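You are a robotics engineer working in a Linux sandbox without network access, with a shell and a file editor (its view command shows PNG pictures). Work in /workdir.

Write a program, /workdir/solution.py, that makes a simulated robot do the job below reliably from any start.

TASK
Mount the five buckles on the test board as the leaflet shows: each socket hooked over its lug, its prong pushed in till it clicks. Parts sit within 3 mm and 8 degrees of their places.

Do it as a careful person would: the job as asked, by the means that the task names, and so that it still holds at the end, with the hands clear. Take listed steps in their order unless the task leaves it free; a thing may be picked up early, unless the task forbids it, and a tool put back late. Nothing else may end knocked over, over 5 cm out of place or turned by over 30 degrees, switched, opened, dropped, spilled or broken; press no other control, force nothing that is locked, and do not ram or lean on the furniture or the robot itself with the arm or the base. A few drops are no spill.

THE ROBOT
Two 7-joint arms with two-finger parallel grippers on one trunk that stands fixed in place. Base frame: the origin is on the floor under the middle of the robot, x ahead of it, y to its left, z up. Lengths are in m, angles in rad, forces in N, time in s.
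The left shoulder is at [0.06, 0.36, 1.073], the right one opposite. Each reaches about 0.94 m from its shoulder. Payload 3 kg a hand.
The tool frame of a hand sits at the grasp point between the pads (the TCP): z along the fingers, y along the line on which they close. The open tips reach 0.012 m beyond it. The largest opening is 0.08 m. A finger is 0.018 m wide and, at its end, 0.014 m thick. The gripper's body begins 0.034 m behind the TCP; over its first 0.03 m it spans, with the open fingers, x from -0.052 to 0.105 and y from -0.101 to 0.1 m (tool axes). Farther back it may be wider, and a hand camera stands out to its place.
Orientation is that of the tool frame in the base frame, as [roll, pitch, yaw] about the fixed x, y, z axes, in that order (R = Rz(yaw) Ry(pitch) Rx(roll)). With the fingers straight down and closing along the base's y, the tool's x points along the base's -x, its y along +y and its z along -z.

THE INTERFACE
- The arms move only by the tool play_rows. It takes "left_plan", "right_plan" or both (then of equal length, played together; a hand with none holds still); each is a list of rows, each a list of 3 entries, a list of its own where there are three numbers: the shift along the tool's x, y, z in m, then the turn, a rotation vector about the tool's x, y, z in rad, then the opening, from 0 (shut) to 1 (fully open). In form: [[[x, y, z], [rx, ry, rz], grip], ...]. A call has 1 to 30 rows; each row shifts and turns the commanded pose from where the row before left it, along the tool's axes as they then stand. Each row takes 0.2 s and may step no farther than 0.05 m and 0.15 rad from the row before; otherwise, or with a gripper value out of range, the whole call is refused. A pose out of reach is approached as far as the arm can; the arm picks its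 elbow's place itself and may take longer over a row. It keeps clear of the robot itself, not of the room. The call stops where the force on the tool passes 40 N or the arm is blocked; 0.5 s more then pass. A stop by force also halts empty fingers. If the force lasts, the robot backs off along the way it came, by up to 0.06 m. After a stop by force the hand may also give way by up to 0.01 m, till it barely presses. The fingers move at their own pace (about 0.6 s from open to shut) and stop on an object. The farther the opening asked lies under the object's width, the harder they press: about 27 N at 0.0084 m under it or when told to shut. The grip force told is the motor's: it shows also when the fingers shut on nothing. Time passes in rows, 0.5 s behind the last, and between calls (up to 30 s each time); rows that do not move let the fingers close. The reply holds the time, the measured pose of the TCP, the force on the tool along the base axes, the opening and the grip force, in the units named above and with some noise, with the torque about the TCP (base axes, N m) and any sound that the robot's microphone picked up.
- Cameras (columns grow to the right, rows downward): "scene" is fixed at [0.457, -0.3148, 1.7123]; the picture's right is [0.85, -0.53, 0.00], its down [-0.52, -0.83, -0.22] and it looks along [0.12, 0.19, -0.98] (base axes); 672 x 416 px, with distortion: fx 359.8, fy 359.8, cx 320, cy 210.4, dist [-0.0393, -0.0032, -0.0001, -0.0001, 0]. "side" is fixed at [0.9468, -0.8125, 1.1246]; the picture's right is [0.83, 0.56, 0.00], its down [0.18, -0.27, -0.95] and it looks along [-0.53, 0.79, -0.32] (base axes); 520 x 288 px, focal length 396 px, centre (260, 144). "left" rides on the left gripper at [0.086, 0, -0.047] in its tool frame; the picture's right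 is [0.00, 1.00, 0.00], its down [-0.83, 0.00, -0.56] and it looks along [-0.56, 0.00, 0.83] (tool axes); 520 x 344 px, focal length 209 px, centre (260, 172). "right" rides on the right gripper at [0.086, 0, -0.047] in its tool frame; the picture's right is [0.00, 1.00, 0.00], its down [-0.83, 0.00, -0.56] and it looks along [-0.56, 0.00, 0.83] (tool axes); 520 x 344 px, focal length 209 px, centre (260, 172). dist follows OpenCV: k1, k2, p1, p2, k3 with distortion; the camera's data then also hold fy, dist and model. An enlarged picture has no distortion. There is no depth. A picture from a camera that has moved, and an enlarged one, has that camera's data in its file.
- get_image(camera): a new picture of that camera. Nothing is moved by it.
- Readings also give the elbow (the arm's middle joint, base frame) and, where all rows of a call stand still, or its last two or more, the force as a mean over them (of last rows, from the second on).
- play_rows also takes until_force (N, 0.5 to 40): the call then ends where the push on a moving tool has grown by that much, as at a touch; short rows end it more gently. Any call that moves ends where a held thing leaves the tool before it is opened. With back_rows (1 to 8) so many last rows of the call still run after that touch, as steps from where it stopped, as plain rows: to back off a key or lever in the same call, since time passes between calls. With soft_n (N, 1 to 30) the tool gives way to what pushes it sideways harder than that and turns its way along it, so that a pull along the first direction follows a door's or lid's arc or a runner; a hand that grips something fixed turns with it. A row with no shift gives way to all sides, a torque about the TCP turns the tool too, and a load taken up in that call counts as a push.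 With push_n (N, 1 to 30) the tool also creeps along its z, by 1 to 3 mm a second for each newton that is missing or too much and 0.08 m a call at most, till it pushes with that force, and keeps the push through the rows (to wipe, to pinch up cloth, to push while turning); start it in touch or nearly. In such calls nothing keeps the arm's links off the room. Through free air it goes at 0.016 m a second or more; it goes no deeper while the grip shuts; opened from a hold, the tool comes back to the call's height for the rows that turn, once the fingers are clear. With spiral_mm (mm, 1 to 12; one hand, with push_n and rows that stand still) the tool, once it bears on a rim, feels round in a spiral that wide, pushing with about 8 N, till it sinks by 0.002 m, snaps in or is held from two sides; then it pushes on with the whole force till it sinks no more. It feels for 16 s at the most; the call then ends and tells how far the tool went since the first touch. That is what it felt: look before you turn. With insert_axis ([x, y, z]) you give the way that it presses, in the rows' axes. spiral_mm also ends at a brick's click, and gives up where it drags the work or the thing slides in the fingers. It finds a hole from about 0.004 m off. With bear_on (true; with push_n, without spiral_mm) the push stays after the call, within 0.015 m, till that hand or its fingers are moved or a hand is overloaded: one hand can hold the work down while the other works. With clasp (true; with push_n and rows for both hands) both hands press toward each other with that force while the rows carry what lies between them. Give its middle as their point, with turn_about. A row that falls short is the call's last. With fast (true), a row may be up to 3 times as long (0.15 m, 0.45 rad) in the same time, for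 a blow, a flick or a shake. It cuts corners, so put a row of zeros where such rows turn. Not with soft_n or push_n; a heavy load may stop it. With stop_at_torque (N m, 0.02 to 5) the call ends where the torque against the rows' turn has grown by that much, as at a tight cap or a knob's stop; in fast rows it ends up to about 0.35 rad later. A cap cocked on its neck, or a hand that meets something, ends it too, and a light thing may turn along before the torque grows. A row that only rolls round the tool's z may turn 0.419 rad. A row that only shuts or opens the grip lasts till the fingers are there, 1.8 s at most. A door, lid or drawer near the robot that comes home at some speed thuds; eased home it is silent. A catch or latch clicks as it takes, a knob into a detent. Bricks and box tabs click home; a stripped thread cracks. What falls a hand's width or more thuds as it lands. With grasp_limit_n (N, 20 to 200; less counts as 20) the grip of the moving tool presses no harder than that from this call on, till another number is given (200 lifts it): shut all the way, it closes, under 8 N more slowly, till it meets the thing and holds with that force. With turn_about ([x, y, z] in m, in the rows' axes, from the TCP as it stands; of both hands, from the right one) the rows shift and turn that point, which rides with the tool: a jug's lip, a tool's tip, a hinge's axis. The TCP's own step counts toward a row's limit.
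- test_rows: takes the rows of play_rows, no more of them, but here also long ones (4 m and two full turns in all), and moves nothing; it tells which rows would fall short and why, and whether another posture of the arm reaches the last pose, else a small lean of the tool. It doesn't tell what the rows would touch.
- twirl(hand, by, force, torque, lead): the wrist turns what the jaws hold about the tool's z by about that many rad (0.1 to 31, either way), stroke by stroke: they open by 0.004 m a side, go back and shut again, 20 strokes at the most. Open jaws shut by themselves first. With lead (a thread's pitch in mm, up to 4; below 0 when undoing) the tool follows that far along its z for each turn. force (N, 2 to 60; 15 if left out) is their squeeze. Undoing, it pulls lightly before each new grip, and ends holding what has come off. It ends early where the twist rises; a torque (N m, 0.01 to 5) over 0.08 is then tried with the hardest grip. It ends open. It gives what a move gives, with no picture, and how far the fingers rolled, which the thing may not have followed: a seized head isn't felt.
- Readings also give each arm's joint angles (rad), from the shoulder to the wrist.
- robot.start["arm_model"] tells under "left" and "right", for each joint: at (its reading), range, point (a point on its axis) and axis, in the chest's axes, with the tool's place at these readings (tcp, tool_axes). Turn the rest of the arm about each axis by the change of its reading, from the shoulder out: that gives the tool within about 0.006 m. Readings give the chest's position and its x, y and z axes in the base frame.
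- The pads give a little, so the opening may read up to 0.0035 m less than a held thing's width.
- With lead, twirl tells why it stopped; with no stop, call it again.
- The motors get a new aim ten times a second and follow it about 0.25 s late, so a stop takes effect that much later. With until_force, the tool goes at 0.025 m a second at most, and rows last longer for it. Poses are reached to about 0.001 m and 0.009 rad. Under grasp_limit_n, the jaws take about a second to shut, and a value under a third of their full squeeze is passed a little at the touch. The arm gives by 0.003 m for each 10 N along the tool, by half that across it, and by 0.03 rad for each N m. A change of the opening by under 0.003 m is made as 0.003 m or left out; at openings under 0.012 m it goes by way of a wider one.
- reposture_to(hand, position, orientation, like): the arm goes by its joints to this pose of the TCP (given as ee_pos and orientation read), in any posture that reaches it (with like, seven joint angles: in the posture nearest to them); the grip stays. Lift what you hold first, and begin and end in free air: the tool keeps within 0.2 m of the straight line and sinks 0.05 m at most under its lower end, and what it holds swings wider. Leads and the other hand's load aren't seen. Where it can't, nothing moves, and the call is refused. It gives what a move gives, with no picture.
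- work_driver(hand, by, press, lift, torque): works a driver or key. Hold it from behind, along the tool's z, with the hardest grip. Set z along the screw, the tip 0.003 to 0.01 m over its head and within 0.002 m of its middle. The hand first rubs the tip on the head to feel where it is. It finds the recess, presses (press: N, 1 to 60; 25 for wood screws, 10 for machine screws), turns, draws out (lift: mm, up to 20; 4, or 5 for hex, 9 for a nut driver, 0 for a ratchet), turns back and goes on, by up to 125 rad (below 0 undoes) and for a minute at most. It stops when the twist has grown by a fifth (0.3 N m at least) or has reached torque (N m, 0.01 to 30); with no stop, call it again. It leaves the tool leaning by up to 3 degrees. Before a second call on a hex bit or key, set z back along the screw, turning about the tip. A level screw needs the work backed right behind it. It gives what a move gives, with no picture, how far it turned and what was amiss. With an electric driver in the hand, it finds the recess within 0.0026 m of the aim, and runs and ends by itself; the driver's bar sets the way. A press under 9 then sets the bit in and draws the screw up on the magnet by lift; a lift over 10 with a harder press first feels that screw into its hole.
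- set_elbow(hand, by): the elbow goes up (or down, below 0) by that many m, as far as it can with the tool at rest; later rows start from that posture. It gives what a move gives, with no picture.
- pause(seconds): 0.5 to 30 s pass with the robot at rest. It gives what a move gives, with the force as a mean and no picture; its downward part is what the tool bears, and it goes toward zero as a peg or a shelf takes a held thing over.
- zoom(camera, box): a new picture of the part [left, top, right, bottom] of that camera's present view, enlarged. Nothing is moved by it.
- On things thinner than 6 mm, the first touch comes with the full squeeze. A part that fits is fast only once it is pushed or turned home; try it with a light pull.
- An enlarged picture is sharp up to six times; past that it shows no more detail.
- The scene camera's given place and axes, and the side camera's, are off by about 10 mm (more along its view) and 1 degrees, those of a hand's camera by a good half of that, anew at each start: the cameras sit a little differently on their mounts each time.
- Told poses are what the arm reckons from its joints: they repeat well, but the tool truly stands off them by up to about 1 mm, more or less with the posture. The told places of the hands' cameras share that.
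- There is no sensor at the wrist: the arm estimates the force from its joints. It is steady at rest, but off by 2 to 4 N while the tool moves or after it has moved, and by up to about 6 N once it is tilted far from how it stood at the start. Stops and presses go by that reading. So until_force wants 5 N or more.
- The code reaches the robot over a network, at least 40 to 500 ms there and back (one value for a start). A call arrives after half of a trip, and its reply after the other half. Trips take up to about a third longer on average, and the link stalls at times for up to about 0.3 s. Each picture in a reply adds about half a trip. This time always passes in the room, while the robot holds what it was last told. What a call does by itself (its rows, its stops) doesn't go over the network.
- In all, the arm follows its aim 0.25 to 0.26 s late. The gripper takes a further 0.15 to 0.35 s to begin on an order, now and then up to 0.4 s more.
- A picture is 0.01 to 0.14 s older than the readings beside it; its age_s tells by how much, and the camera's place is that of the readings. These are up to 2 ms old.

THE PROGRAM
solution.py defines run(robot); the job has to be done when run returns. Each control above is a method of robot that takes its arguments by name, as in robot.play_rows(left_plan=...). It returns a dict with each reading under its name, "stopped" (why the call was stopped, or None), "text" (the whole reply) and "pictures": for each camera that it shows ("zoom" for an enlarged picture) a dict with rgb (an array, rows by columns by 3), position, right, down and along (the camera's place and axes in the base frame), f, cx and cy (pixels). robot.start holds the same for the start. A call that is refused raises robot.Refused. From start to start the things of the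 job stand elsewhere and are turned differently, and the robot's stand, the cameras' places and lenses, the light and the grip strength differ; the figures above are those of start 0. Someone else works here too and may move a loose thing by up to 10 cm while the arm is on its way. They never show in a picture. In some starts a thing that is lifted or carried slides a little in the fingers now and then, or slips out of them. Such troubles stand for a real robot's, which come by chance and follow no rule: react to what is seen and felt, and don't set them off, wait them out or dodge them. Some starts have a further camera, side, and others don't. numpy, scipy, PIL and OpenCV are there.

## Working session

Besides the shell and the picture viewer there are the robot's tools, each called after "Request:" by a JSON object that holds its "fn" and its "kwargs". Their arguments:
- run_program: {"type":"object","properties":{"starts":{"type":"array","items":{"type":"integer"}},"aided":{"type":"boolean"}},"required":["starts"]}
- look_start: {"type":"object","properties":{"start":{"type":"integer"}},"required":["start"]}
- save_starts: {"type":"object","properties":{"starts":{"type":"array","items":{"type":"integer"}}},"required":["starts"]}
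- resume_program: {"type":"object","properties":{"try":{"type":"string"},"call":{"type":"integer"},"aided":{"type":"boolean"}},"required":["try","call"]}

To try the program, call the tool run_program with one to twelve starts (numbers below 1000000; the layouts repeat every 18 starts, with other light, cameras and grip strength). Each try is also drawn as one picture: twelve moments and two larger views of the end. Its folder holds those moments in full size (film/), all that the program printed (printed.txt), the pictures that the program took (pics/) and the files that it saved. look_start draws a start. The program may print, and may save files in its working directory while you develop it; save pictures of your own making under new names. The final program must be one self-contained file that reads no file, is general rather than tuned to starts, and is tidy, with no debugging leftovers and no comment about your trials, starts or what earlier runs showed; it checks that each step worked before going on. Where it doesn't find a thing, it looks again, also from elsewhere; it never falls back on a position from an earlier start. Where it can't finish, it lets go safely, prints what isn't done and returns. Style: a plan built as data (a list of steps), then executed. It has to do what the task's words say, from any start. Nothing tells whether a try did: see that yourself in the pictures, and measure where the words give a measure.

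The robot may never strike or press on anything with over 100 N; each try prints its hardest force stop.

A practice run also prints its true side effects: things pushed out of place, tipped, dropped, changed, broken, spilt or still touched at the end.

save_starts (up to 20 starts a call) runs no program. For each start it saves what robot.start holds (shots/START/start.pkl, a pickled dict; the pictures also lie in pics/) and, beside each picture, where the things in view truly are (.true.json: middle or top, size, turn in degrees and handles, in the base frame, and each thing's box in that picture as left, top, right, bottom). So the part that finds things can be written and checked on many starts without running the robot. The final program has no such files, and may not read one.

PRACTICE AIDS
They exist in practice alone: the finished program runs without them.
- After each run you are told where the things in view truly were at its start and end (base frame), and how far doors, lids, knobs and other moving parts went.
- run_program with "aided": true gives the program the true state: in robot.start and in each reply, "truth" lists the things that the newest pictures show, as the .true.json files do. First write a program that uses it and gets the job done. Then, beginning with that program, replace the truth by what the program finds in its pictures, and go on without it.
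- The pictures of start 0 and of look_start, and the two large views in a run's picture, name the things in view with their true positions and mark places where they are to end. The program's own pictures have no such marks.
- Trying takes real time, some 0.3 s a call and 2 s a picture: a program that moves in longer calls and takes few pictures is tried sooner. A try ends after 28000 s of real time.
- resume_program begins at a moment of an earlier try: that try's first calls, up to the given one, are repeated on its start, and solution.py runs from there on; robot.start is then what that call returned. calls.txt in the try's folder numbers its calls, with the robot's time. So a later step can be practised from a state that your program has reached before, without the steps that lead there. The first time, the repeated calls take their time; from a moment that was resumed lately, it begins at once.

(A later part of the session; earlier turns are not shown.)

```bash
cd /workdir && wc -l src/*.py x/*.py && cat build.py && cat src/a_geom.py src/b_shapes.py
```

```text
   103 src/a_geom.py
   163 src/b_shapes.py
   299 src/c_vision.py
   185 src/d_arm.py
   153 src/e_map.py
   277 src/f_bench.py
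   148 src/g_plan.py
   342 src/h_steps.py
    14 x/catch.py
    31 x/common.py
    97 x/debug.py
    30 x/drops.py
    73 x/e1.py
    14 x/e2.py
    60 x/e3.py
    24 x/e4.py
    41 x/e5.py
    41 x/e6.py
    20 x/elbow.py
     2 x/survey_only.py
    10 x/t0.py
  2127 total
import glob,sys
files=sorted(glob.glob('/workdir/src/[a-y]_*.py'))
extra=sys.argv[1:]
if extra and extra[0].startswith('upto='):
    files=[f for f in files if f.split('/')[-1][0]<=extra[0][5:]]; extra=extra[1:]
txt='\n\n'.join(open(f).read().rstrip('\n')+'\n' for f in files+extra)
open('/workdir/solution.py','w').write(txt)
compile(txt,'s','exec'); print(len(txt.splitlines()),'lines')
import contextlib
import copy
import functools
import itertools
from collections import Counter, namedtuple

import cv2
import numpy as np
from scipy.ndimage import gaussian_filter1d
from scipy.optimize import least_squares
from scipy.spatial.transform import Rotation
from scipy.stats import siegelslopes

MM = 1e-3
DEG = np.pi / 180


# ---------------------------------------------------------------------------
# Poses: 4 x 4 matrices
# ---------------------------------------------------------------------------

def rigid(shift=(0, 0, 0), turn=(0, 0, 0)):
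    """The pose with this origin and this rotation vector."""
    pose = np.eye(4)
    pose[:3, :3] = cv2.Rodrigues(np.array(turn, float))[0]
    pose[:3, 3] = shift
    return pose


def shifted(x=0.0, y=0.0, z=0.0):
    return rigid((x, y, z))


def raised(pose, height):
    return shifted(z=height) @ pose


def level(place, yaw):
    return rigid(place, (0, 0, yaw))


def inverse(pose):
    return np.linalg.inv(pose)


def carried(pose, points):
    """Points of a frame, expressed in the frame that the pose is given in."""
    return np.asarray(points, float) @ pose[:3, :3].T + pose[:3, 3]


def turn_of(pose):
    return Rotation.from_matrix(pose[:3, :3]).as_rotvec()


def yaw_of(pose):
    return np.arctan2(pose[1, 0], pose[0, 0])


def upright_axis(pose):
    return np.argmax(abs(pose[2, :3]))


def wrapped(angle):
    return (angle + np.pi) % (2 * np.pi) - np.pi


def apart(a, b):
    """Distance and angle between two poses."""
    step = inverse(a) @ b
    return np.linalg.norm(step[:3, 3]), np.linalg.norm(turn_of(step))


def between(a, b, step, turn):
    """Evenly spaced poses that lead from a to b, ending at b."""
    distance, angle = apart(a, b)
    count = int(max(1, np.ceil(distance / step), np.ceil(angle / turn)))
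    rotation = turn_of(inverse(a) @ b)
    shift = b[:3, 3] - a[:3, 3]
    return [rigid(share * shift) @ a @ rigid(turn=share * rotation)
            for share in np.arange(1, count + 1) / count]


def tool_at(place, heading=0.0, lean=0.0):
    """A tool pose with the fingers down, in a level frame.

    At heading 0 the jaws close along x and the hand camera looks along +y.
    A positive lean points the fingers the way that the camera looks.
    """
    fingers_down = np.eye(4)
    fingers_down[:3, :3] = [[0, -1, 0], [-1, 0, 0], [0, 0, -1]]
    return level(place, heading) @ rigid(turn=(lean, 0, 0)) @ fingers_down


def heading_of(tool):
    return np.arctan2(-tool[1, 1], -tool[0, 1])


def box_points(x, y, z, spacing=1.0):
    """A grid of points that fills a box, corners included."""
    axes = [np.linspace(low, high, int((high - low) / spacing) + 2) for low, high in (x, y, z)]
    return np.stack(np.meshgrid(*axes), -1).reshape(-1, 3)


# ---------------------------------------------------------------------------
# The kit. Drawings are in mm: x to the right, y the way a prong goes in, z up.
# A socket's origin lies under the middle of its mouth and a prong's under the
# middle of its shoulder, so the halves of a shut buckle have the same pose.
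# The board's origin is the middle of its top face.
# ---------------------------------------------------------------------------

STRAP = {"red": 15, "yellow": 20, "green": 25, "blue": 32, "black": 40}
BRIGHT = ("red", "yellow", "green", "blue")
LUG_X = {"red": -128.5, "yellow": -76.0, "green": -18.5, "blue": 45.0, "black": 116.0}
LUG_Y, LUG_HEIGHT = 52.6, 16.0
MARK_Y = (-75.8, -64.0)
BOARD_HALF, BOARD_THICKNESS = (157.1, 79.6), 16.0
SLOT_FROM_END = 7.4
PRONG_BODY = 23.05


def mirrored(half):
    half = np.array(half, float)
    return np.vstack([half, half[::-1] * [-1, 1]])


def oblong(width, near, far, x=0.0):
    return mirrored([(width / 2, near), (width / 2, far)]) + [x, 0]


def arc(x, y, radius, start, end, count):
    return [(x + radius * np.cos(a), y + radius * np.sin(a)) for a in np.linspace(start, end, count)]


def chain(outline, z, closed=True):
    corners = [(x, y, z) for x, y in outline]
    return list(zip(corners, corners[1:] + corners[:closed]))


class Shape:
    """A thing as the edges that a camera sees of it and the upright prisms that fill it."""

    CELL = 0.25

    def __init__(self, edges, prisms, spacing):
        points, tangents = [], []
        for start, end in np.array(edges, float):
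            length = np.linalg.norm(end - start)
            count = max(1, int(length / spacing))
            points += [start + (end - start) * (k + 0.5) / count for k in range(count)]
            tangents += [(end - start) / length] * count
        self.points, self.tangents = np.array(points) * MM, np.array(tangents)
        self.edges, self.prisms = edges, prisms
        outlines = np.vstack([outline for outline, _, _ in prisms])
        self.top = max(high for _, _, high in prisms)
        self.corners = box_points(*zip(outlines.min(0), outlines.max(0)), (0, self.top), 1e3) * MM
        self.middle = self.corners.mean(0)
        self.origin = outlines.min(0) - 1
        size = ((outlines.max(0) + 1 - self.origin) / self.CELL).astype(int)
        self.low, self.high = np.full((2, size[1], size[0]), np.nan, np.float32)
        for outline, low, high in prisms:
            cells = np.zeros(self.low.shape, np.uint8)
            cv2.fillPoly(cells, [np.round((outline - self.origin) / self.CELL).astype(np.int32)], 1)
            inside = cv2.erode(cells, np.ones((3, 3))) > 0
            self.low[inside], self.high[inside] = low + 0.05, high - 0.05

    def visible_from(self, eye):
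        """Which edge points the thing itself does not hide from an eye in its frame."""
        rays = eye - self.points
        rays /= np.linalg.norm(rays, axis=1, keepdims=True)
        probes = self.points[:, None] / MM + np.arange(0.6, 40, 0.5)[:, None] * rays[:, None]
        cells = np.round((probes[..., :2] - self.origin) / self.CELL).astype(int)
        column = cells[..., 0].clip(0, self.low.shape[1] - 1)
        row = cells[..., 1].clip(0, self.low.shape[0] - 1)
        return ~((probes[..., 2] > self.low[row, column]) & (probes[..., 2] < self.high[row, column])).any(1)


class Part:
    """One half of a buckle; its sizes grow with the width of the strap.

    The jaws take it at its `waist`, and fingertips slide it by its `back`.
    Its `seat`, and its `lane` on the free ground before that, are poses on the board.
    """

    def __init__(self, colour, kind):
        self.colour, self.kind, self.name = colour, kind, f"{colour} {kind}"
        strap = STRAP[colour]
        extra = strap - 15
        width, height = strap + 8, 10.85 + 0.098 * extra
        socket_length = 32.15 + 0.652 * extra
        arm_length = 18.27 + 0.649 * extra
        notch = (8.5 + 0.263 * extra, 17.4 + 0.53 * extra)
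        if kind == "socket":
            self.shape = self._socket(strap, width, height, socket_length, notch, 3.75 + 0.112 * extra)
            self.waist = (notch[1] + socket_length - 4) / 2 * MM
            self.back = socket_length / 2 * MM
        else:
            self.shape = self._prong(strap, width, height, arm_length)
            self.waist = -13 * MM
            self.back = -PRONG_BODY / 2 * MM
        self.size = np.ptp(self.shape.corners, axis=0)
        self.seat = shifted(LUG_X[colour] * MM, (LUG_Y + SLOT_FROM_END - socket_length) * MM)
        self.lane = self.seat @ shifted(y=-(arm_length + 24 if kind == "prong" else 72) * MM)

    @staticmethod
    def _socket(strap, width, height, length, notch, notch_depth):
        half_chord = (notch[1] - notch[0]) / 2
        radius = (half_chord ** 2 + notch_depth ** 2) / (2 * notch_depth)
        sweep = np.arcsin(half_chord / radius)
        outline = mirrored(
            [(width / 2, 0)]
            + arc(width / 2 - notch_depth + radius, np.mean(notch), radius, np.pi + sweep, np.pi - sweep, 9)
            + arc(width / 2 - 4, length - 4, 4, 0, np.pi / 2, 6))
        slot = oblong(strap, length - SLOT_FROM_END - 3, length - SLOT_FROM_END + 3)
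        mouth = oblong(width - 4, 2.05, height - 1.85)
        edges = chain(outline, 0) + chain(outline, height) + chain(slot, height)
        edges += [((a[0], 0, a[1]), (b[0], 0, b[1])) for a, b in chain(mouth, 0)]
        edges += [((x, y, 0), (x, y, height)) for x in (-width / 2, width / 2) for y in (0, *notch)]
        return Shape(edges, [(outline, 0, height)], 0.8)

    @staticmethod
    def _prong(strap, width, height, length):
        side, low, high = width / 2, 2.4, height - 2.4
        body = mirrored(arc(side - 4, 4 - PRONG_BODY, 4, -np.pi / 2, 0, 6) + [(side, 0)])
        barb = (1.58 + 0.427 * length, 2.2 + 0.659 * length)
        arm = np.array([(side - 3, 0), (side - 3, barb[0]), (side - 1.15, barb[0]), (side - 1.15, barb[1]),
                        (side - 4.7, length), (side - 6.6, length), (side - 5.23, barb[0]), (side - 5.23, 0)])
        guide = oblong(1.43 + 0.113 * strap, 0, 0.797 * length)
        tines = [arm, arm * [-1, 1], guide]
        edges = chain(body, 0) + chain(body, height)
        edges += chain(oblong(strap, -11.2, -7.1), height) + chain(oblong(strap, -18.74, -14.6), height)
        edges += [((x, 0, 0), (x, 0, height)) for x in (-side, side)]
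        for tine in tines:
            edges += chain(tine, low, closed=False) + chain(tine, high, closed=False)
        return Shape(edges, [(body, 0, height)] + [(tine, low, high) for tine in tines], 0.8)


def board_shape():
    """The board's outline, its colour marks and its lugs."""
    edges = chain(oblong(2 * BOARD_HALF[0], -BOARD_HALF[1], BOARD_HALF[1]), 0)
    prisms = []
    for colour, x in LUG_X.items():
        edges += chain(oblong(STRAP[colour] + 6.75, *MARK_Y, x), 0)
        width, near, far = STRAP[colour] - 1.75, LUG_Y - 2.2, LUG_Y + 2.2
        side = [(width / 2, 0), (width / 2, LUG_HEIGHT - 2.2), (width / 2 - 1.75, LUG_HEIGHT - 0.4)]
        for a, b in chain(mirrored(side) + [x, 0], 0):
            edges += [((a[0], y, a[1]), (b[0], y, b[1])) for y in (near, far)]
        prisms.append((oblong(width, near, far, x), 0, LUG_HEIGHT - 1.2))
    return Shape(edges, prisms, 1.5)


BOARD = board_shape()
BOARD_PLATE = MM * box_points((-BOARD_HALF[0], BOARD_HALF[0]), (-BOARD_HALF[1], BOARD_HALF[1]),
                              (-BOARD_THICKNESS, 0), 1e3)
LUGS = [MM * box_points((x - STRAP[colour] / 2, x + STRAP[colour] / 2), (LUG_Y - 3, LUG_Y + 3), (0, LUG_HEIGHT), 1e3)
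        for colour, x in LUG_X.items()]
TABLE_Z = -BOARD_THICKNESS * MM
SOCKETS = {colour: Part(colour, "socket") for colour in STRAP}
PRONGS = {colour: Part(colour, "prong") for colour in STRAP}
PARTS = [*SOCKETS.values(), *PRONGS.values()]


def buckle_shape(colour):
    socket, prong = SOCKETS[colour].shape, PRONGS[colour].shape
    return Shape(socket.edges + prong.edges, prong.prisms + socket.prisms, 0.8)
```

```bash
cd /workdir && cat src/c_vision.py src/d_arm.py
```

```text
# ---------------------------------------------------------------------------
# Pictures
# ---------------------------------------------------------------------------

# `support` is the share of a thing's edges that were found; `extent` counts edges that coincide only once.
Fit = namedtuple("Fit", "pose support extent")

SPOT_HEIGHT = 6 * MM
ON_EDGE = [rigid(turn=np.multiply(turn, DEG)) for turn in ((0, 90, 0), (90, 0, 0), (-90, 0, 0))]


class View:
    """An undistorted picture with its camera, which truly stands at `frame` @ its told pose @ `fix`."""

    def __init__(self, picture, fix=np.eye(4), frame=np.eye(4)):
        self.rgb = np.asarray(picture["rgb"], np.float32)
        self.size = np.array(self.rgb.shape[1::-1])
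        self.focal = picture["f"]
        self.centre = np.array([picture["cx"], picture["cy"]]) - 0.5
        axes = np.column_stack([picture["right"], picture["down"], picture["along"]])
        self.told = frame @ rigid(picture["position"], Rotation.from_matrix(axes).as_rotvec())
        self.camera = self.told @ fix
        self.hidden = np.zeros(self.rgb.shape[:2], np.uint8)

    def project(self, points, camera=None):
        seen = carried(inverse(self.camera if camera is None else camera), points)
        return self.centre + self.focal * seen[..., :2] / np.maximum(seen[..., 2:], 1e-3)

    def on_plane(self, pixels, height):
        """Where the rays through these pixels meet the level plane at this height."""
        flat = (np.atleast_2d(pixels) - self.centre) / self.focal
        rays = np.column_stack([flat, np.ones(len(flat))]) @ self.camera[:3, :3].T
        eye = self.camera[:3, 3]
        return eye + rays * ((height - eye[2]) / np.minimum(rays[:, 2:], -1e-3))

    def scale_at(self, point):
        """Pixels to the metre near a point."""
        return self.focal / np.linalg.norm(point - self.camera[:3, 3])

    def outline(self, corners):
        """A mask of the part of the picture that a thing with these corners covers."""
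        hull = cv2.convexHull(np.round(self.project(corners).clip(-1e4, 1e4)).astype(np.int32))
        return cv2.fillConvexPoly(np.zeros_like(self.hidden), hull, 1)

    def hide(self, corners):
        if carried(inverse(self.camera), corners)[:, 2].min() > 5 * MM:
            self.hidden |= self.outline(corners)

    def shows(self, pixels, border=3):
        inside = ((pixels > border) & (pixels < self.size - 1 - border)).all(-1)
        cells = np.round(pixels.clip(0, self.size - 1)).astype(int)
        return inside & (self.hidden[cells[..., 1], cells[..., 0]] == 0)


def sample(image, pixels, border=cv2.BORDER_REPLICATE):
    pixels = pixels.astype(np.float32)
    return cv2.remap(image, pixels[..., 0], pixels[..., 1], cv2.INTER_LINEAR, borderMode=border)


def shares(pixels, size):
    """Weights with which points that fall on the same spot of a picture count as one."""
    _, spot, counts = np.unique(np.floor(pixels / size) @ [1, 1e5], return_inverse=True, return_counts=True)
    return 1 / counts[spot]


def find_edges(view, pixels, normals, reach):
    """Offset and strength of the best colour edge within `reach` pixels along each normal."""
    step = max(0.4, reach / 20)
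    blur = max(0.9, reach / 8)
    offsets = np.arange(-np.ceil((reach + 2 * blur) / step), np.ceil((reach + 2 * blur) / step) + 1) * step
    lines = pixels[:, None] + offsets[:, None] * normals[:, None]
    along = normals[:, None, ::-1] * [1, -1]
    profiles = sum(sample(view.rgb, lines + k * along) for k in range(-2, 3)) / 5
    slopes = np.linalg.norm(gaussian_filter1d(profiles, blur / step, axis=1, order=1, mode="nearest"), axis=-1)
    before, here, after = slopes[:, :-2], slopes[:, 1:-1], slopes[:, 2:]
    offsets = offsets[1:-1]
    peaks = (here > before) & (here >= after) & (abs(offsets) <= reach)
    best = np.arange(len(pixels)), np.argmax(peaks * np.sqrt(here) * np.exp(-(offsets / reach) ** 2), axis=1)
    bend = np.minimum(before[best] - 2 * here[best] + after[best], -1e-6)
    nudge = (0.5 * (before[best] - after[best]) / bend).clip(-0.5, 0.5)
    return offsets[best[1]] + nudge * step, peaks[best] * here[best] * 2.5 * blur / step


def match_edges(view, shape, pose, camera, reach):
    """Pair the visible edge points of a shape with edges in the picture."""
    points = carried(pose, shape.points)
    pixels = view.project(points, camera)
    chosen = np.flatnonzero(view.shows(pixels) & shape.visible_from(carried(inverse(pose), camera[:3, 3])))
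    if not len(chosen):
        return shape.points[chosen], pixels[chosen], pixels[chosen], np.zeros(0)
    pixels = pixels[chosen]
    ahead = view.project(points[chosen] + 0.1 * MM * shape.tangents[chosen] @ pose[:3, :3].T, camera) - pixels
    normals = ahead[:, ::-1] * [1, -1] / np.linalg.norm(ahead, axis=1, keepdims=True).clip(1e-9)
    offsets, strengths = find_edges(view, pixels, normals, reach)
    weights = ((strengths - 4) / 16).clip(0, 1)
    return shape.points[chosen], pixels + offsets[:, None] * normals, normals, weights


def align(shape, views, place, spread, reach):
    """Find the numbers that lay a shape's edges on those in the pictures.

    `place` turns the numbers into the shape's pose and one camera pose for each view,
    `spread` tells how far each number is likely to be from zero, and `reach` how far off
    an edge may be at first. Also gives the support and the extent of the fit.
    """
    spread = np.array(spread, float)
    numbers = np.zeros(len(spread))
    pose, _ = place(numbers)
    scales = [view.scale_at(carried(pose, shape.middle)) for view in views]
    widest = max(scales) * reach
    for shrink in [0.7 ** k for k in range(30) if widest * 0.7 ** k > 2] + [0, 0]:
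        pose, cameras = place(numbers)
        reaches = [max(2.0, scale * reach * shrink) for scale in scales]
        matches = [match_edges(view, shape, pose, camera, width)
                   for view, camera, width in zip(views, cameras, reaches)]
        weights = np.concatenate([match[3] for match in matches])

        def misses(trial):
            pose, cameras = place(trial)
            return np.concatenate([
                ((view.project(carried(pose, points), camera) - pixels) * normals).sum(1) / width
                for view, camera, width, (points, pixels, normals, _) in zip(views, cameras, reaches, matches)])

        miss = misses(numbers)
        slopes = np.array([(misses(numbers + 0.01 * step) - miss) / 0.01 for step in np.diag(spread)]).T
        change = np.zeros(len(spread))
        for softness in (0.7, 0.4, 0.3):
            weighted = slopes.T * weights / (1 + ((miss + slopes @ change) / softness) ** 2)
            change = -np.linalg.solve(weighted @ slopes + np.eye(len(spread)), weighted @ miss + numbers / spread)
        numbers = numbers + change * spread
    found = np.sqrt(weights) * (abs(misses(numbers)) < 0.6)
    once = np.concatenate([shares(match[1], 0.4 * MM * scale) for match, scale in zip(matches, scales)])
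    return numbers, found.sum() / max(len(found), 40), found @ once / max(len(found), 40)


def fit(shape, views, guess, shift, turn, reach):
    """Refine a thing's pose; `shift` and `turn` tell how unsure the guess is about the thing's axes."""
    pivot = rigid(shape.middle)

    def place(numbers):
        return guess @ pivot @ rigid(numbers[:3], numbers[3:]) @ inverse(pivot), [view.camera for view in views]

    numbers, support, extent = align(shape, views, place, np.maximum([*shift, *turn], 1e-6), reach)
    return Fit(place(numbers)[0], support, extent)


def spaced(reach, step):
    """Values from -reach to reach, about a step apart, zero among them."""
    return np.linspace(-reach, reach, 1 + 2 * int(np.ceil(reach / step)))


def best_match(shape, view, guess, pivot, axis, shift, turn, step):
    """The pose at which a shape best meets a picture's edges, of those that a turn about one
    of its axes through `pivot` and a slide across that axis give."""
    stride = step * view.scale_at(carried(guess, shape.middle))
    smooth = cv2.GaussianBlur(view.rgb, (0, 0), max(0.8, 0.43 * stride))
    across, down = (cv2.Sobel(smooth, -1, *order) for order in ((1, 0), (0, 1)))
    tensor = np.dstack([(across ** 2 - down ** 2).sum(-1), 2 * (across * down).sum(-1)])
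    size = np.linalg.norm(tensor, axis=-1, keepdims=True)
    grain = tensor / (size + 3 * np.median(size) + 1e-6) * (view.hidden == 0)[..., None]
    seen = np.flatnonzero(shape.visible_from(carried(inverse(guess), view.camera[:3, 3])))
    seen = seen[::1 + len(seen) // 250]
    slides = np.array(list(itertools.product(spaced(shift, step), repeat=2)))
    slides = np.insert(slides, axis, 0, axis=1) @ guess[:3, :3].T
    best, most = guess, -np.inf
    for angle in spaced(turn, step / (16 * MM)):
        pose = guess @ rigid(pivot, angle * np.eye(3)[axis]) @ rigid(-pivot)
        points = carried(pose, shape.points[seen])
        ahead = view.project(points + 0.1 * MM * shape.tangents[seen] @ pose[:3, :3].T) - view.project(points)
        angles = 2 * np.arctan2(ahead[:, 0], -ahead[:, 1])
        found = sample(grain, view.project(points + slides[:, None]), cv2.BORDER_CONSTANT)
        scores = (found[..., 0] * np.cos(angles) + found[..., 1] * np.sin(angles)) @ shares(view.project(points), stride)
        if scores.max() > most:
            best, most = rigid(slides[scores.argmax()]) @ pose, scores.max()
    return best


def fit_lying(shape, view, guess, shift, turn):
    """The pose of a thing that rests on level ground within `shift` and `turn` of a guess."""
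    rough = best_match(shape, view, guess, shape.middle, upright_axis(guess), shift, turn, 0.7 * MM)
    up = np.eye(3)[upright_axis(guess)]
    return fit(shape, [view], rough, (1 - up) * 2 * MM, up * 3 * DEG, 1.2 * MM)


def fit_anyhow(shape, view, spot, rest=np.eye(4)):
    """The pose of a thing that is seen at a spot on the ground, tipped as by `rest` and turned any way."""
    tipped = rest @ rigid(-shape.middle)
    height = carried(tipped, shape.corners)[:, 2].max()
    middle = view.on_plane(view.project(spot + [0, 0, SPOT_HEIGHT]), spot[2] + height)[0]
    fits = []
    for quarter in range(4):
        guess = level(middle, quarter * 90 * DEG) @ tipped
        rough = best_match(shape, view, guess, shape.middle, upright_axis(guess), 12 * MM, 45 * DEG, 1.6 * MM)
        fits.append(fit_lying(shape, view, rough, 2 * MM, 4 * DEG))
    return max(fits, key=lambda found: found.support)


def fit_held(shape, view, tool, held):
    """The pose of a thing between the pads, where it may have slid and tipped since it was seen as `held`."""
    guess = tool @ held
    closing = np.argmax(abs(held[1, :3]))
    pivot = np.array([*inverse(held)[:2, 3], shape.middle[2]])
    rough = best_match(shape, view, guess, pivot, closing, 9 * MM, 25 * DEG, 1.0 * MM)
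    across = np.eye(3)[closing]
    stayed, slid = (fit(shape, [view], start, (2 - across) * MM, (1 + 3 * across) * DEG, 1.5 * MM)
                    for start in (guess, rough))
    return slid if slid.extent > stayed.extent + 0.03 else stayed


def chroma(rgb):
    """Redness and blueness as log ratios to green, and the log brightness."""
    logs = np.log(rgb + 8)
    return logs[..., 0] - logs[..., 1], logs[..., 2] - logs[..., 1], logs.mean(-1)


def colour_score(rgb, colour):
    """Above zero where a picture has one of the bright colours."""
    red, blue, _ = chroma(rgb)
    if colour == "red":
        return np.minimum(red - 0.42, blue + 0.25)
    if colour == "yellow":
        return np.minimum(-blue - 0.68, 0.4 - red)
    if colour == "green":
        return np.minimum(-red - 0.24, -blue)
    return np.minimum(blue - 0.33, 0.02 - red)


def has_colour(view, part, pose):
    """Whether a picture shows a part's own colour where its back would be in this pose."""
    half = part.size[0] / 2 - 3 * MM
    back = box_points((-half, half), (part.back - 9 * MM, part.back + 9 * MM), part.size[[2, 2]], 2 * MM)
    pixels = view.project(carried(pose, back))
    pixels = pixels[view.shows(pixels)]
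    if len(pixels) < len(back) / 4:
        return False
    rgb = np.median(sample(view.rgb, pixels[None])[0], axis=0)
    return part.colour == next((colour for colour in BRIGHT if colour_score(rgb, colour) > 0), "black")


def find_marks(view):
    """The board's pose from its row of colour marks, and the marks' pixels; or None."""
    smooth = cv2.GaussianBlur(view.rgb, (0, 0), 0.7)
    eye = view.camera[:3, 3]
    blobs = {}
    for colour in BRIGHT:
        _, _, stats, centres = cv2.connectedComponentsWithStats((colour_score(smooth, colour) > 0).astype(np.uint8))
        keep = 1 + np.flatnonzero(stats[1:, cv2.CC_STAT_AREA] >= 8)
        if not len(keep):
            return None
        spots, right, down = (view.on_plane(centres[keep] + step, eye[2] - 1) - eye for step in ((0, 0), (1, 0), (0, 1)))
        areas = stats[keep, cv2.CC_STAT_AREA] * abs(np.cross(right - spots, down - spots)[:, 2])
        blobs[colour] = spots, areas, centres[keep]
    best, least = None, 1.0
    span = (LUG_X["blue"] - LUG_X["red"]) * MM
    for first, last in itertools.product(blobs["red"][0], blobs["blue"][0]):
        drop = span / max(np.linalg.norm(last - first), 1e-6)
        if not 0.55 < eye[2] - drop < 0.95:
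            continue
        cost, pixels = 0.0, []
        for colour in BRIGHT:
            spots, areas, centres = blobs[colour]
            due = first + (last - first) * (LUG_X[colour] - LUG_X["red"]) * MM / span
            area = (STRAP[colour] + 7) * (MARK_Y[1] - MARK_Y[0]) * MM ** 2
            costs = np.hypot(np.linalg.norm(spots - due, axis=1) * drop / (6 * MM),
                             np.log(areas.clip(1e-12) * drop ** 2 / area) / 0.8)
            cost = max(cost, costs.min())
            pixels.append(centres[costs.argmin()])
        if cost < least:
            at_red = level(eye + first * drop, np.arctan2(*(last - first)[1::-1]))
            best, least = (at_red @ shifted(-LUG_X["red"] * MM, -np.mean(MARK_Y) * MM), np.array(pixels)), cost
    return best


def calibrate(views):
    """The board's pose and a hand camera's fix from views of the board; or None."""
    sightings = [(view, marks) for view in views if (marks := find_marks(view))]
    if len(sightings) < 3:
        return None
    marks = MM * np.array([(LUG_X[colour], np.mean(MARK_Y), 0) for colour in BRIGHT])
    spread = np.array([10 * MM] * 3 + [1 * DEG] * 3 + [30 * MM] * 3 + [5 * DEG])

    def unpack(numbers):
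        return sightings[0][1][0] @ level(numbers[6:9], numbers[9]), rigid(numbers[:3], numbers[3:6])

    def misses(numbers):
        board, fix = unpack(numbers)
        return np.concatenate([(view.project(carried(board, marks), view.told @ fix) - pixels).ravel()
                               for view, (_, pixels) in sightings] + [0.5 * numbers / spread])

    rough = least_squares(misses, np.zeros(10), x_scale=spread, loss="soft_l1").x

    def place(numbers):
        board, fix = unpack(rough + numbers)
        return board, [view.told @ fix for view in views]

    numbers, support, _ = align(BOARD, views, place, spread, 6 * MM)
    return (*unpack(rough + numbers), support)


# ---------------------------------------------------------------------------
# An arm
# ---------------------------------------------------------------------------

FULL_OPENING = 80 * MM
FINGER_END, FINGER_HALF_WIDTH = 13 * MM, 9 * MM
WRIST_BACK, WRIST_ASIDE = 0.207, 0.088
FULL_FOLD, FULL_STRETCH = 0.22, 0.72
WRIST_SWING, ELBOW_DRIFT = 155 * DEG, 35 * DEG
LONGEST_CALL = 30


class Trouble(Exception):
    """Something went wrong; the message tells what."""


def finger_boxes(opening):
    """The tips and roots of both fingers as ranges along the tool's axes."""
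    return [((-half, half), sorted((side * opening / 2, side * (opening / 2 + thickness))), depth)
            for side in (-1, 1)
            for half, thickness, depth in ((FINGER_HALF_WIDTH, 14.5 * MM, (-6 * MM, FINGER_END)),
                                           (10.5 * MM, 26 * MM, (-34 * MM, -6 * MM)))]


HAND_BOXES = MM * np.array([
    [(-21, 21), (-101, 101), (-60, -34)],
    [(-30, 30), (-101, 101), (-100, -60)],
    [(-52, -30), (-15, 15), (-90, -50)],
    [(78, 110), (-21, 21), (-72, -38)],
    [(30, 80), (-15, 15), (-100, -60)],
    [(-50, 50), (-50, 50), (-290, -100)]])
HAND_BODY = np.vstack([box_points(*box, 16 * MM) for box in HAND_BOXES])


@functools.lru_cache(maxsize=None)
def hand_points(opening):
    """Points that fill the hand, set closest in the fingertips."""
    return np.vstack([HAND_BODY] + [box_points(*box, 3.5 * MM if box[2][1] > 0 else 9 * MM)
                                    for box in finger_boxes(opening)])


class Arm:
    """One arm with its gripper and its camera."""

    def __init__(self, robot, side):
        self.robot, self.side = robot, side
        model = robot.start["arm_model"][side]
        self.shoulder = np.add(robot.start["chest position"], model["point"][0])
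        self.first_joint_sense = np.sign(model["axis"][0][2])
        self.jaws = FULL_OPENING
        self.frame = self.fix = np.eye(4)
        self.calibrated = False
        self.heard = ""
        self.read(robot.start)
        self.lens = View(robot.start["pictures"][side])
        self.mount = inverse(self.pose) @ self.lens.told

    @property
    def pose(self):
        return self.frame @ self.told

    def read(self, reply):
        angles = reply[f"{self.side}_orientation"]
        self.told = rigid(reply[f"{self.side}_ee_pos"], Rotation.from_euler("xyz", angles).as_rotvec())
        self.joints = reply[f"{self.side}_joint angles"]
        self.opening = reply[f"{self.side}_opening"]
        self.force = np.array(reply[f"{self.side}_ft_force"])
        self.stopped = reply.get("stopped")
        self.heard += str(reply.get("heard", ""))

    def clicked(self):
        return "snap" in self.heard or "click" in self.heard

    def slack(self, tool):
        """By how much a tool pose lies within the arm's reach, at its far or its near end."""
        flange = carried(tool, (0, 0, -WRIST_BACK)) - self.shoulder
        along = flange @ tool[:3, 2]
        wrist = np.hypot(along, np.linalg.norm(flange - along * tool[:3, 2]) - WRIST_ASIDE)
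        return min(FULL_STRETCH - wrist, wrist - FULL_FOLD, np.linalg.norm(flange[:2]) - FULL_FOLD)

    def bearing(self, place):
        return np.arctan2(*(place - self.shoulder)[1::-1])

    def easy_heading(self, place):
        """The heading that leaves the last joint in the middle of its range."""
        return self.bearing(place) - (45 if self.side == "right" else 135) * DEG

    def twist(self, tool):
        return wrapped(heading_of(tool) - self.easy_heading(tool[:3, 3]))

    def can_reach(self, tool, margin=0.0):
        return self.slack(tool) > margin and abs(self.twist(tool)) < WRIST_SWING

    def within_reach(self, tool, margin):
        """A tool pose, shifted towards the shoulder or away from it if it lacks this much slack."""
        outward = (tool[:3, 3] - self.shoulder) * [1, 1, 0]
        outward /= np.linalg.norm(outward)
        options = (rigid(shift * outward) @ tool for shift in sorted(spaced(0.4, 0.01), key=abs))
        return next((option for option in options if self.slack(option) > margin), tool)

    def viewpoint(self, eye, heading, lean):
        """A tool pose that brings the camera as near to this place and heading as is easy to reach."""
        easy, bias = self.easy_heading(eye), self.twist(self.pose) / 2
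        twist = np.clip(wrapped(heading - easy - bias) + bias, -125 * DEG, 125 * DEG)
        tool = tool_at((0, 0, 0), easy + twist, lean)
        return self.within_reach(rigid(eye - carried(tool, self.mount[:3, 3])) @ tool, 40 * MM)

    def plan(self, poses):
        """The rows that lead through these poses, as an argument for the robot."""
        steps = [inverse(a) @ b for a, b in zip([self.pose] + poses, poses)]
        rows = [[step[:3, 3].tolist(), turn_of(step).tolist(), self.jaws / FULL_OPENING] for step in steps]
        return {f"{self.side}_plan": rows}

    def follow(self, poses, **options):
        """Go through these poses, unless something stops the arm."""
        for first in range(0, len(poses), LONGEST_CALL):
            self.read(self.robot.play_rows(**self.plan(poses[first:first + LONGEST_CALL]), **options))
            if self.stopped:
                break

    def move(self, target, step, **options):
        self.follow(between(self.pose, target, step, 0.05), **options)

    def path(self, stations):
        """Poses that lead through the stations, with the wrist turning the way that its range allows."""
        poses = [self.pose]
        for station in stations:
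            turn = self.twist(station) - self.twist(poses[-1])
            if abs(turn) > 90 * DEG:
                middle = (station[:3, 3] + poses[-1][:3, 3]) / 2
                halfway = tool_at(middle, self.easy_heading(middle) + self.twist(poses[-1]) + turn / 2)
                poses += between(poses[-1], halfway, 30 * MM, 0.12)
            distance, angle = apart(poses[-1], station)
            if distance > 0.1 * MM or angle > 0.1 * DEG:
                poses += between(poses[-1], station, 30 * MM, 0.12) + [station]
        return poses[1:]

    def travel(self, stations):
        """Go briskly through free air."""
        self.follow(self.path(stations))
        if self.stopped:
            raise Trouble(f"the {self.side} arm was stopped on its way")
        distance, angle = apart(self.pose, stations[-1])
        if distance > 10 * MM or angle > 5 * DEG:
            raise Trouble(f"the {self.side} arm fell short")

    def unwind(self):
        """Bring the elbow back over the line from the shoulder to the hand, if it has drifted aside."""
        if abs(self.joints[2]) > ELBOW_DRIFT:
            upright = np.array(self.joints, float)
            upright[[0, 2, 4]] = self.first_joint_sense * self.bearing(self.told[:3, 3]), 0, 0
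            angles = Rotation.from_matrix(self.told[:3, :3]).as_euler("xyz")
            with contextlib.suppress(self.robot.Refused):
                self.read(self.robot.reposture_to(hand=self.side, position=self.told[:3, 3].tolist(),
                                                  orientation=angles.tolist(), like=upright.tolist()))

    def lower(self, target, step, force):
        """Go down to a pose, but only till the hand touches; gives the height that is left."""
        self.move(target, step, until_force=force)
        return self.pose[2, 3] - target[2, 3]

    def set_jaws(self, opening):
        self.jaws = min(opening, FULL_OPENING)
        self.follow([self.pose] * 3)

    def look(self, points=None, margin=0.0):
        """A picture from the hand camera, enlarged on these points if any are given."""
        if points is None:
            picture = self.robot.get_image(camera=self.side)["pictures"][self.side]
        else:
            camera, size = self.pose @ self.mount @ self.fix, self.lens.size
            pixels = self.lens.project(points, camera)
            pad = margin * self.lens.focal / np.linalg.norm(np.mean(points, 0) - camera[:3, 3])
            low, high = pixels.min(0) - pad, pixels.max(0) + pad
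            half = size / 2 * np.clip(((high - low) / size).max(), 1 / 6, 0.95)
            middle = np.clip((low + high) / 2, half, size - half)
            box = np.round([*(middle - half), *(middle + half)]).astype(int).tolist()
            picture = self.robot.zoom(camera=self.side, box=box)["pictures"]["zoom"]
        view = View(picture, self.fix, self.frame)
        for box in finger_boxes(self.opening):
            view.hide(carried(self.pose, box_points(*box)))
        return view

    def settle(self):
        self.read(self.robot.pause(seconds=0.5))
```

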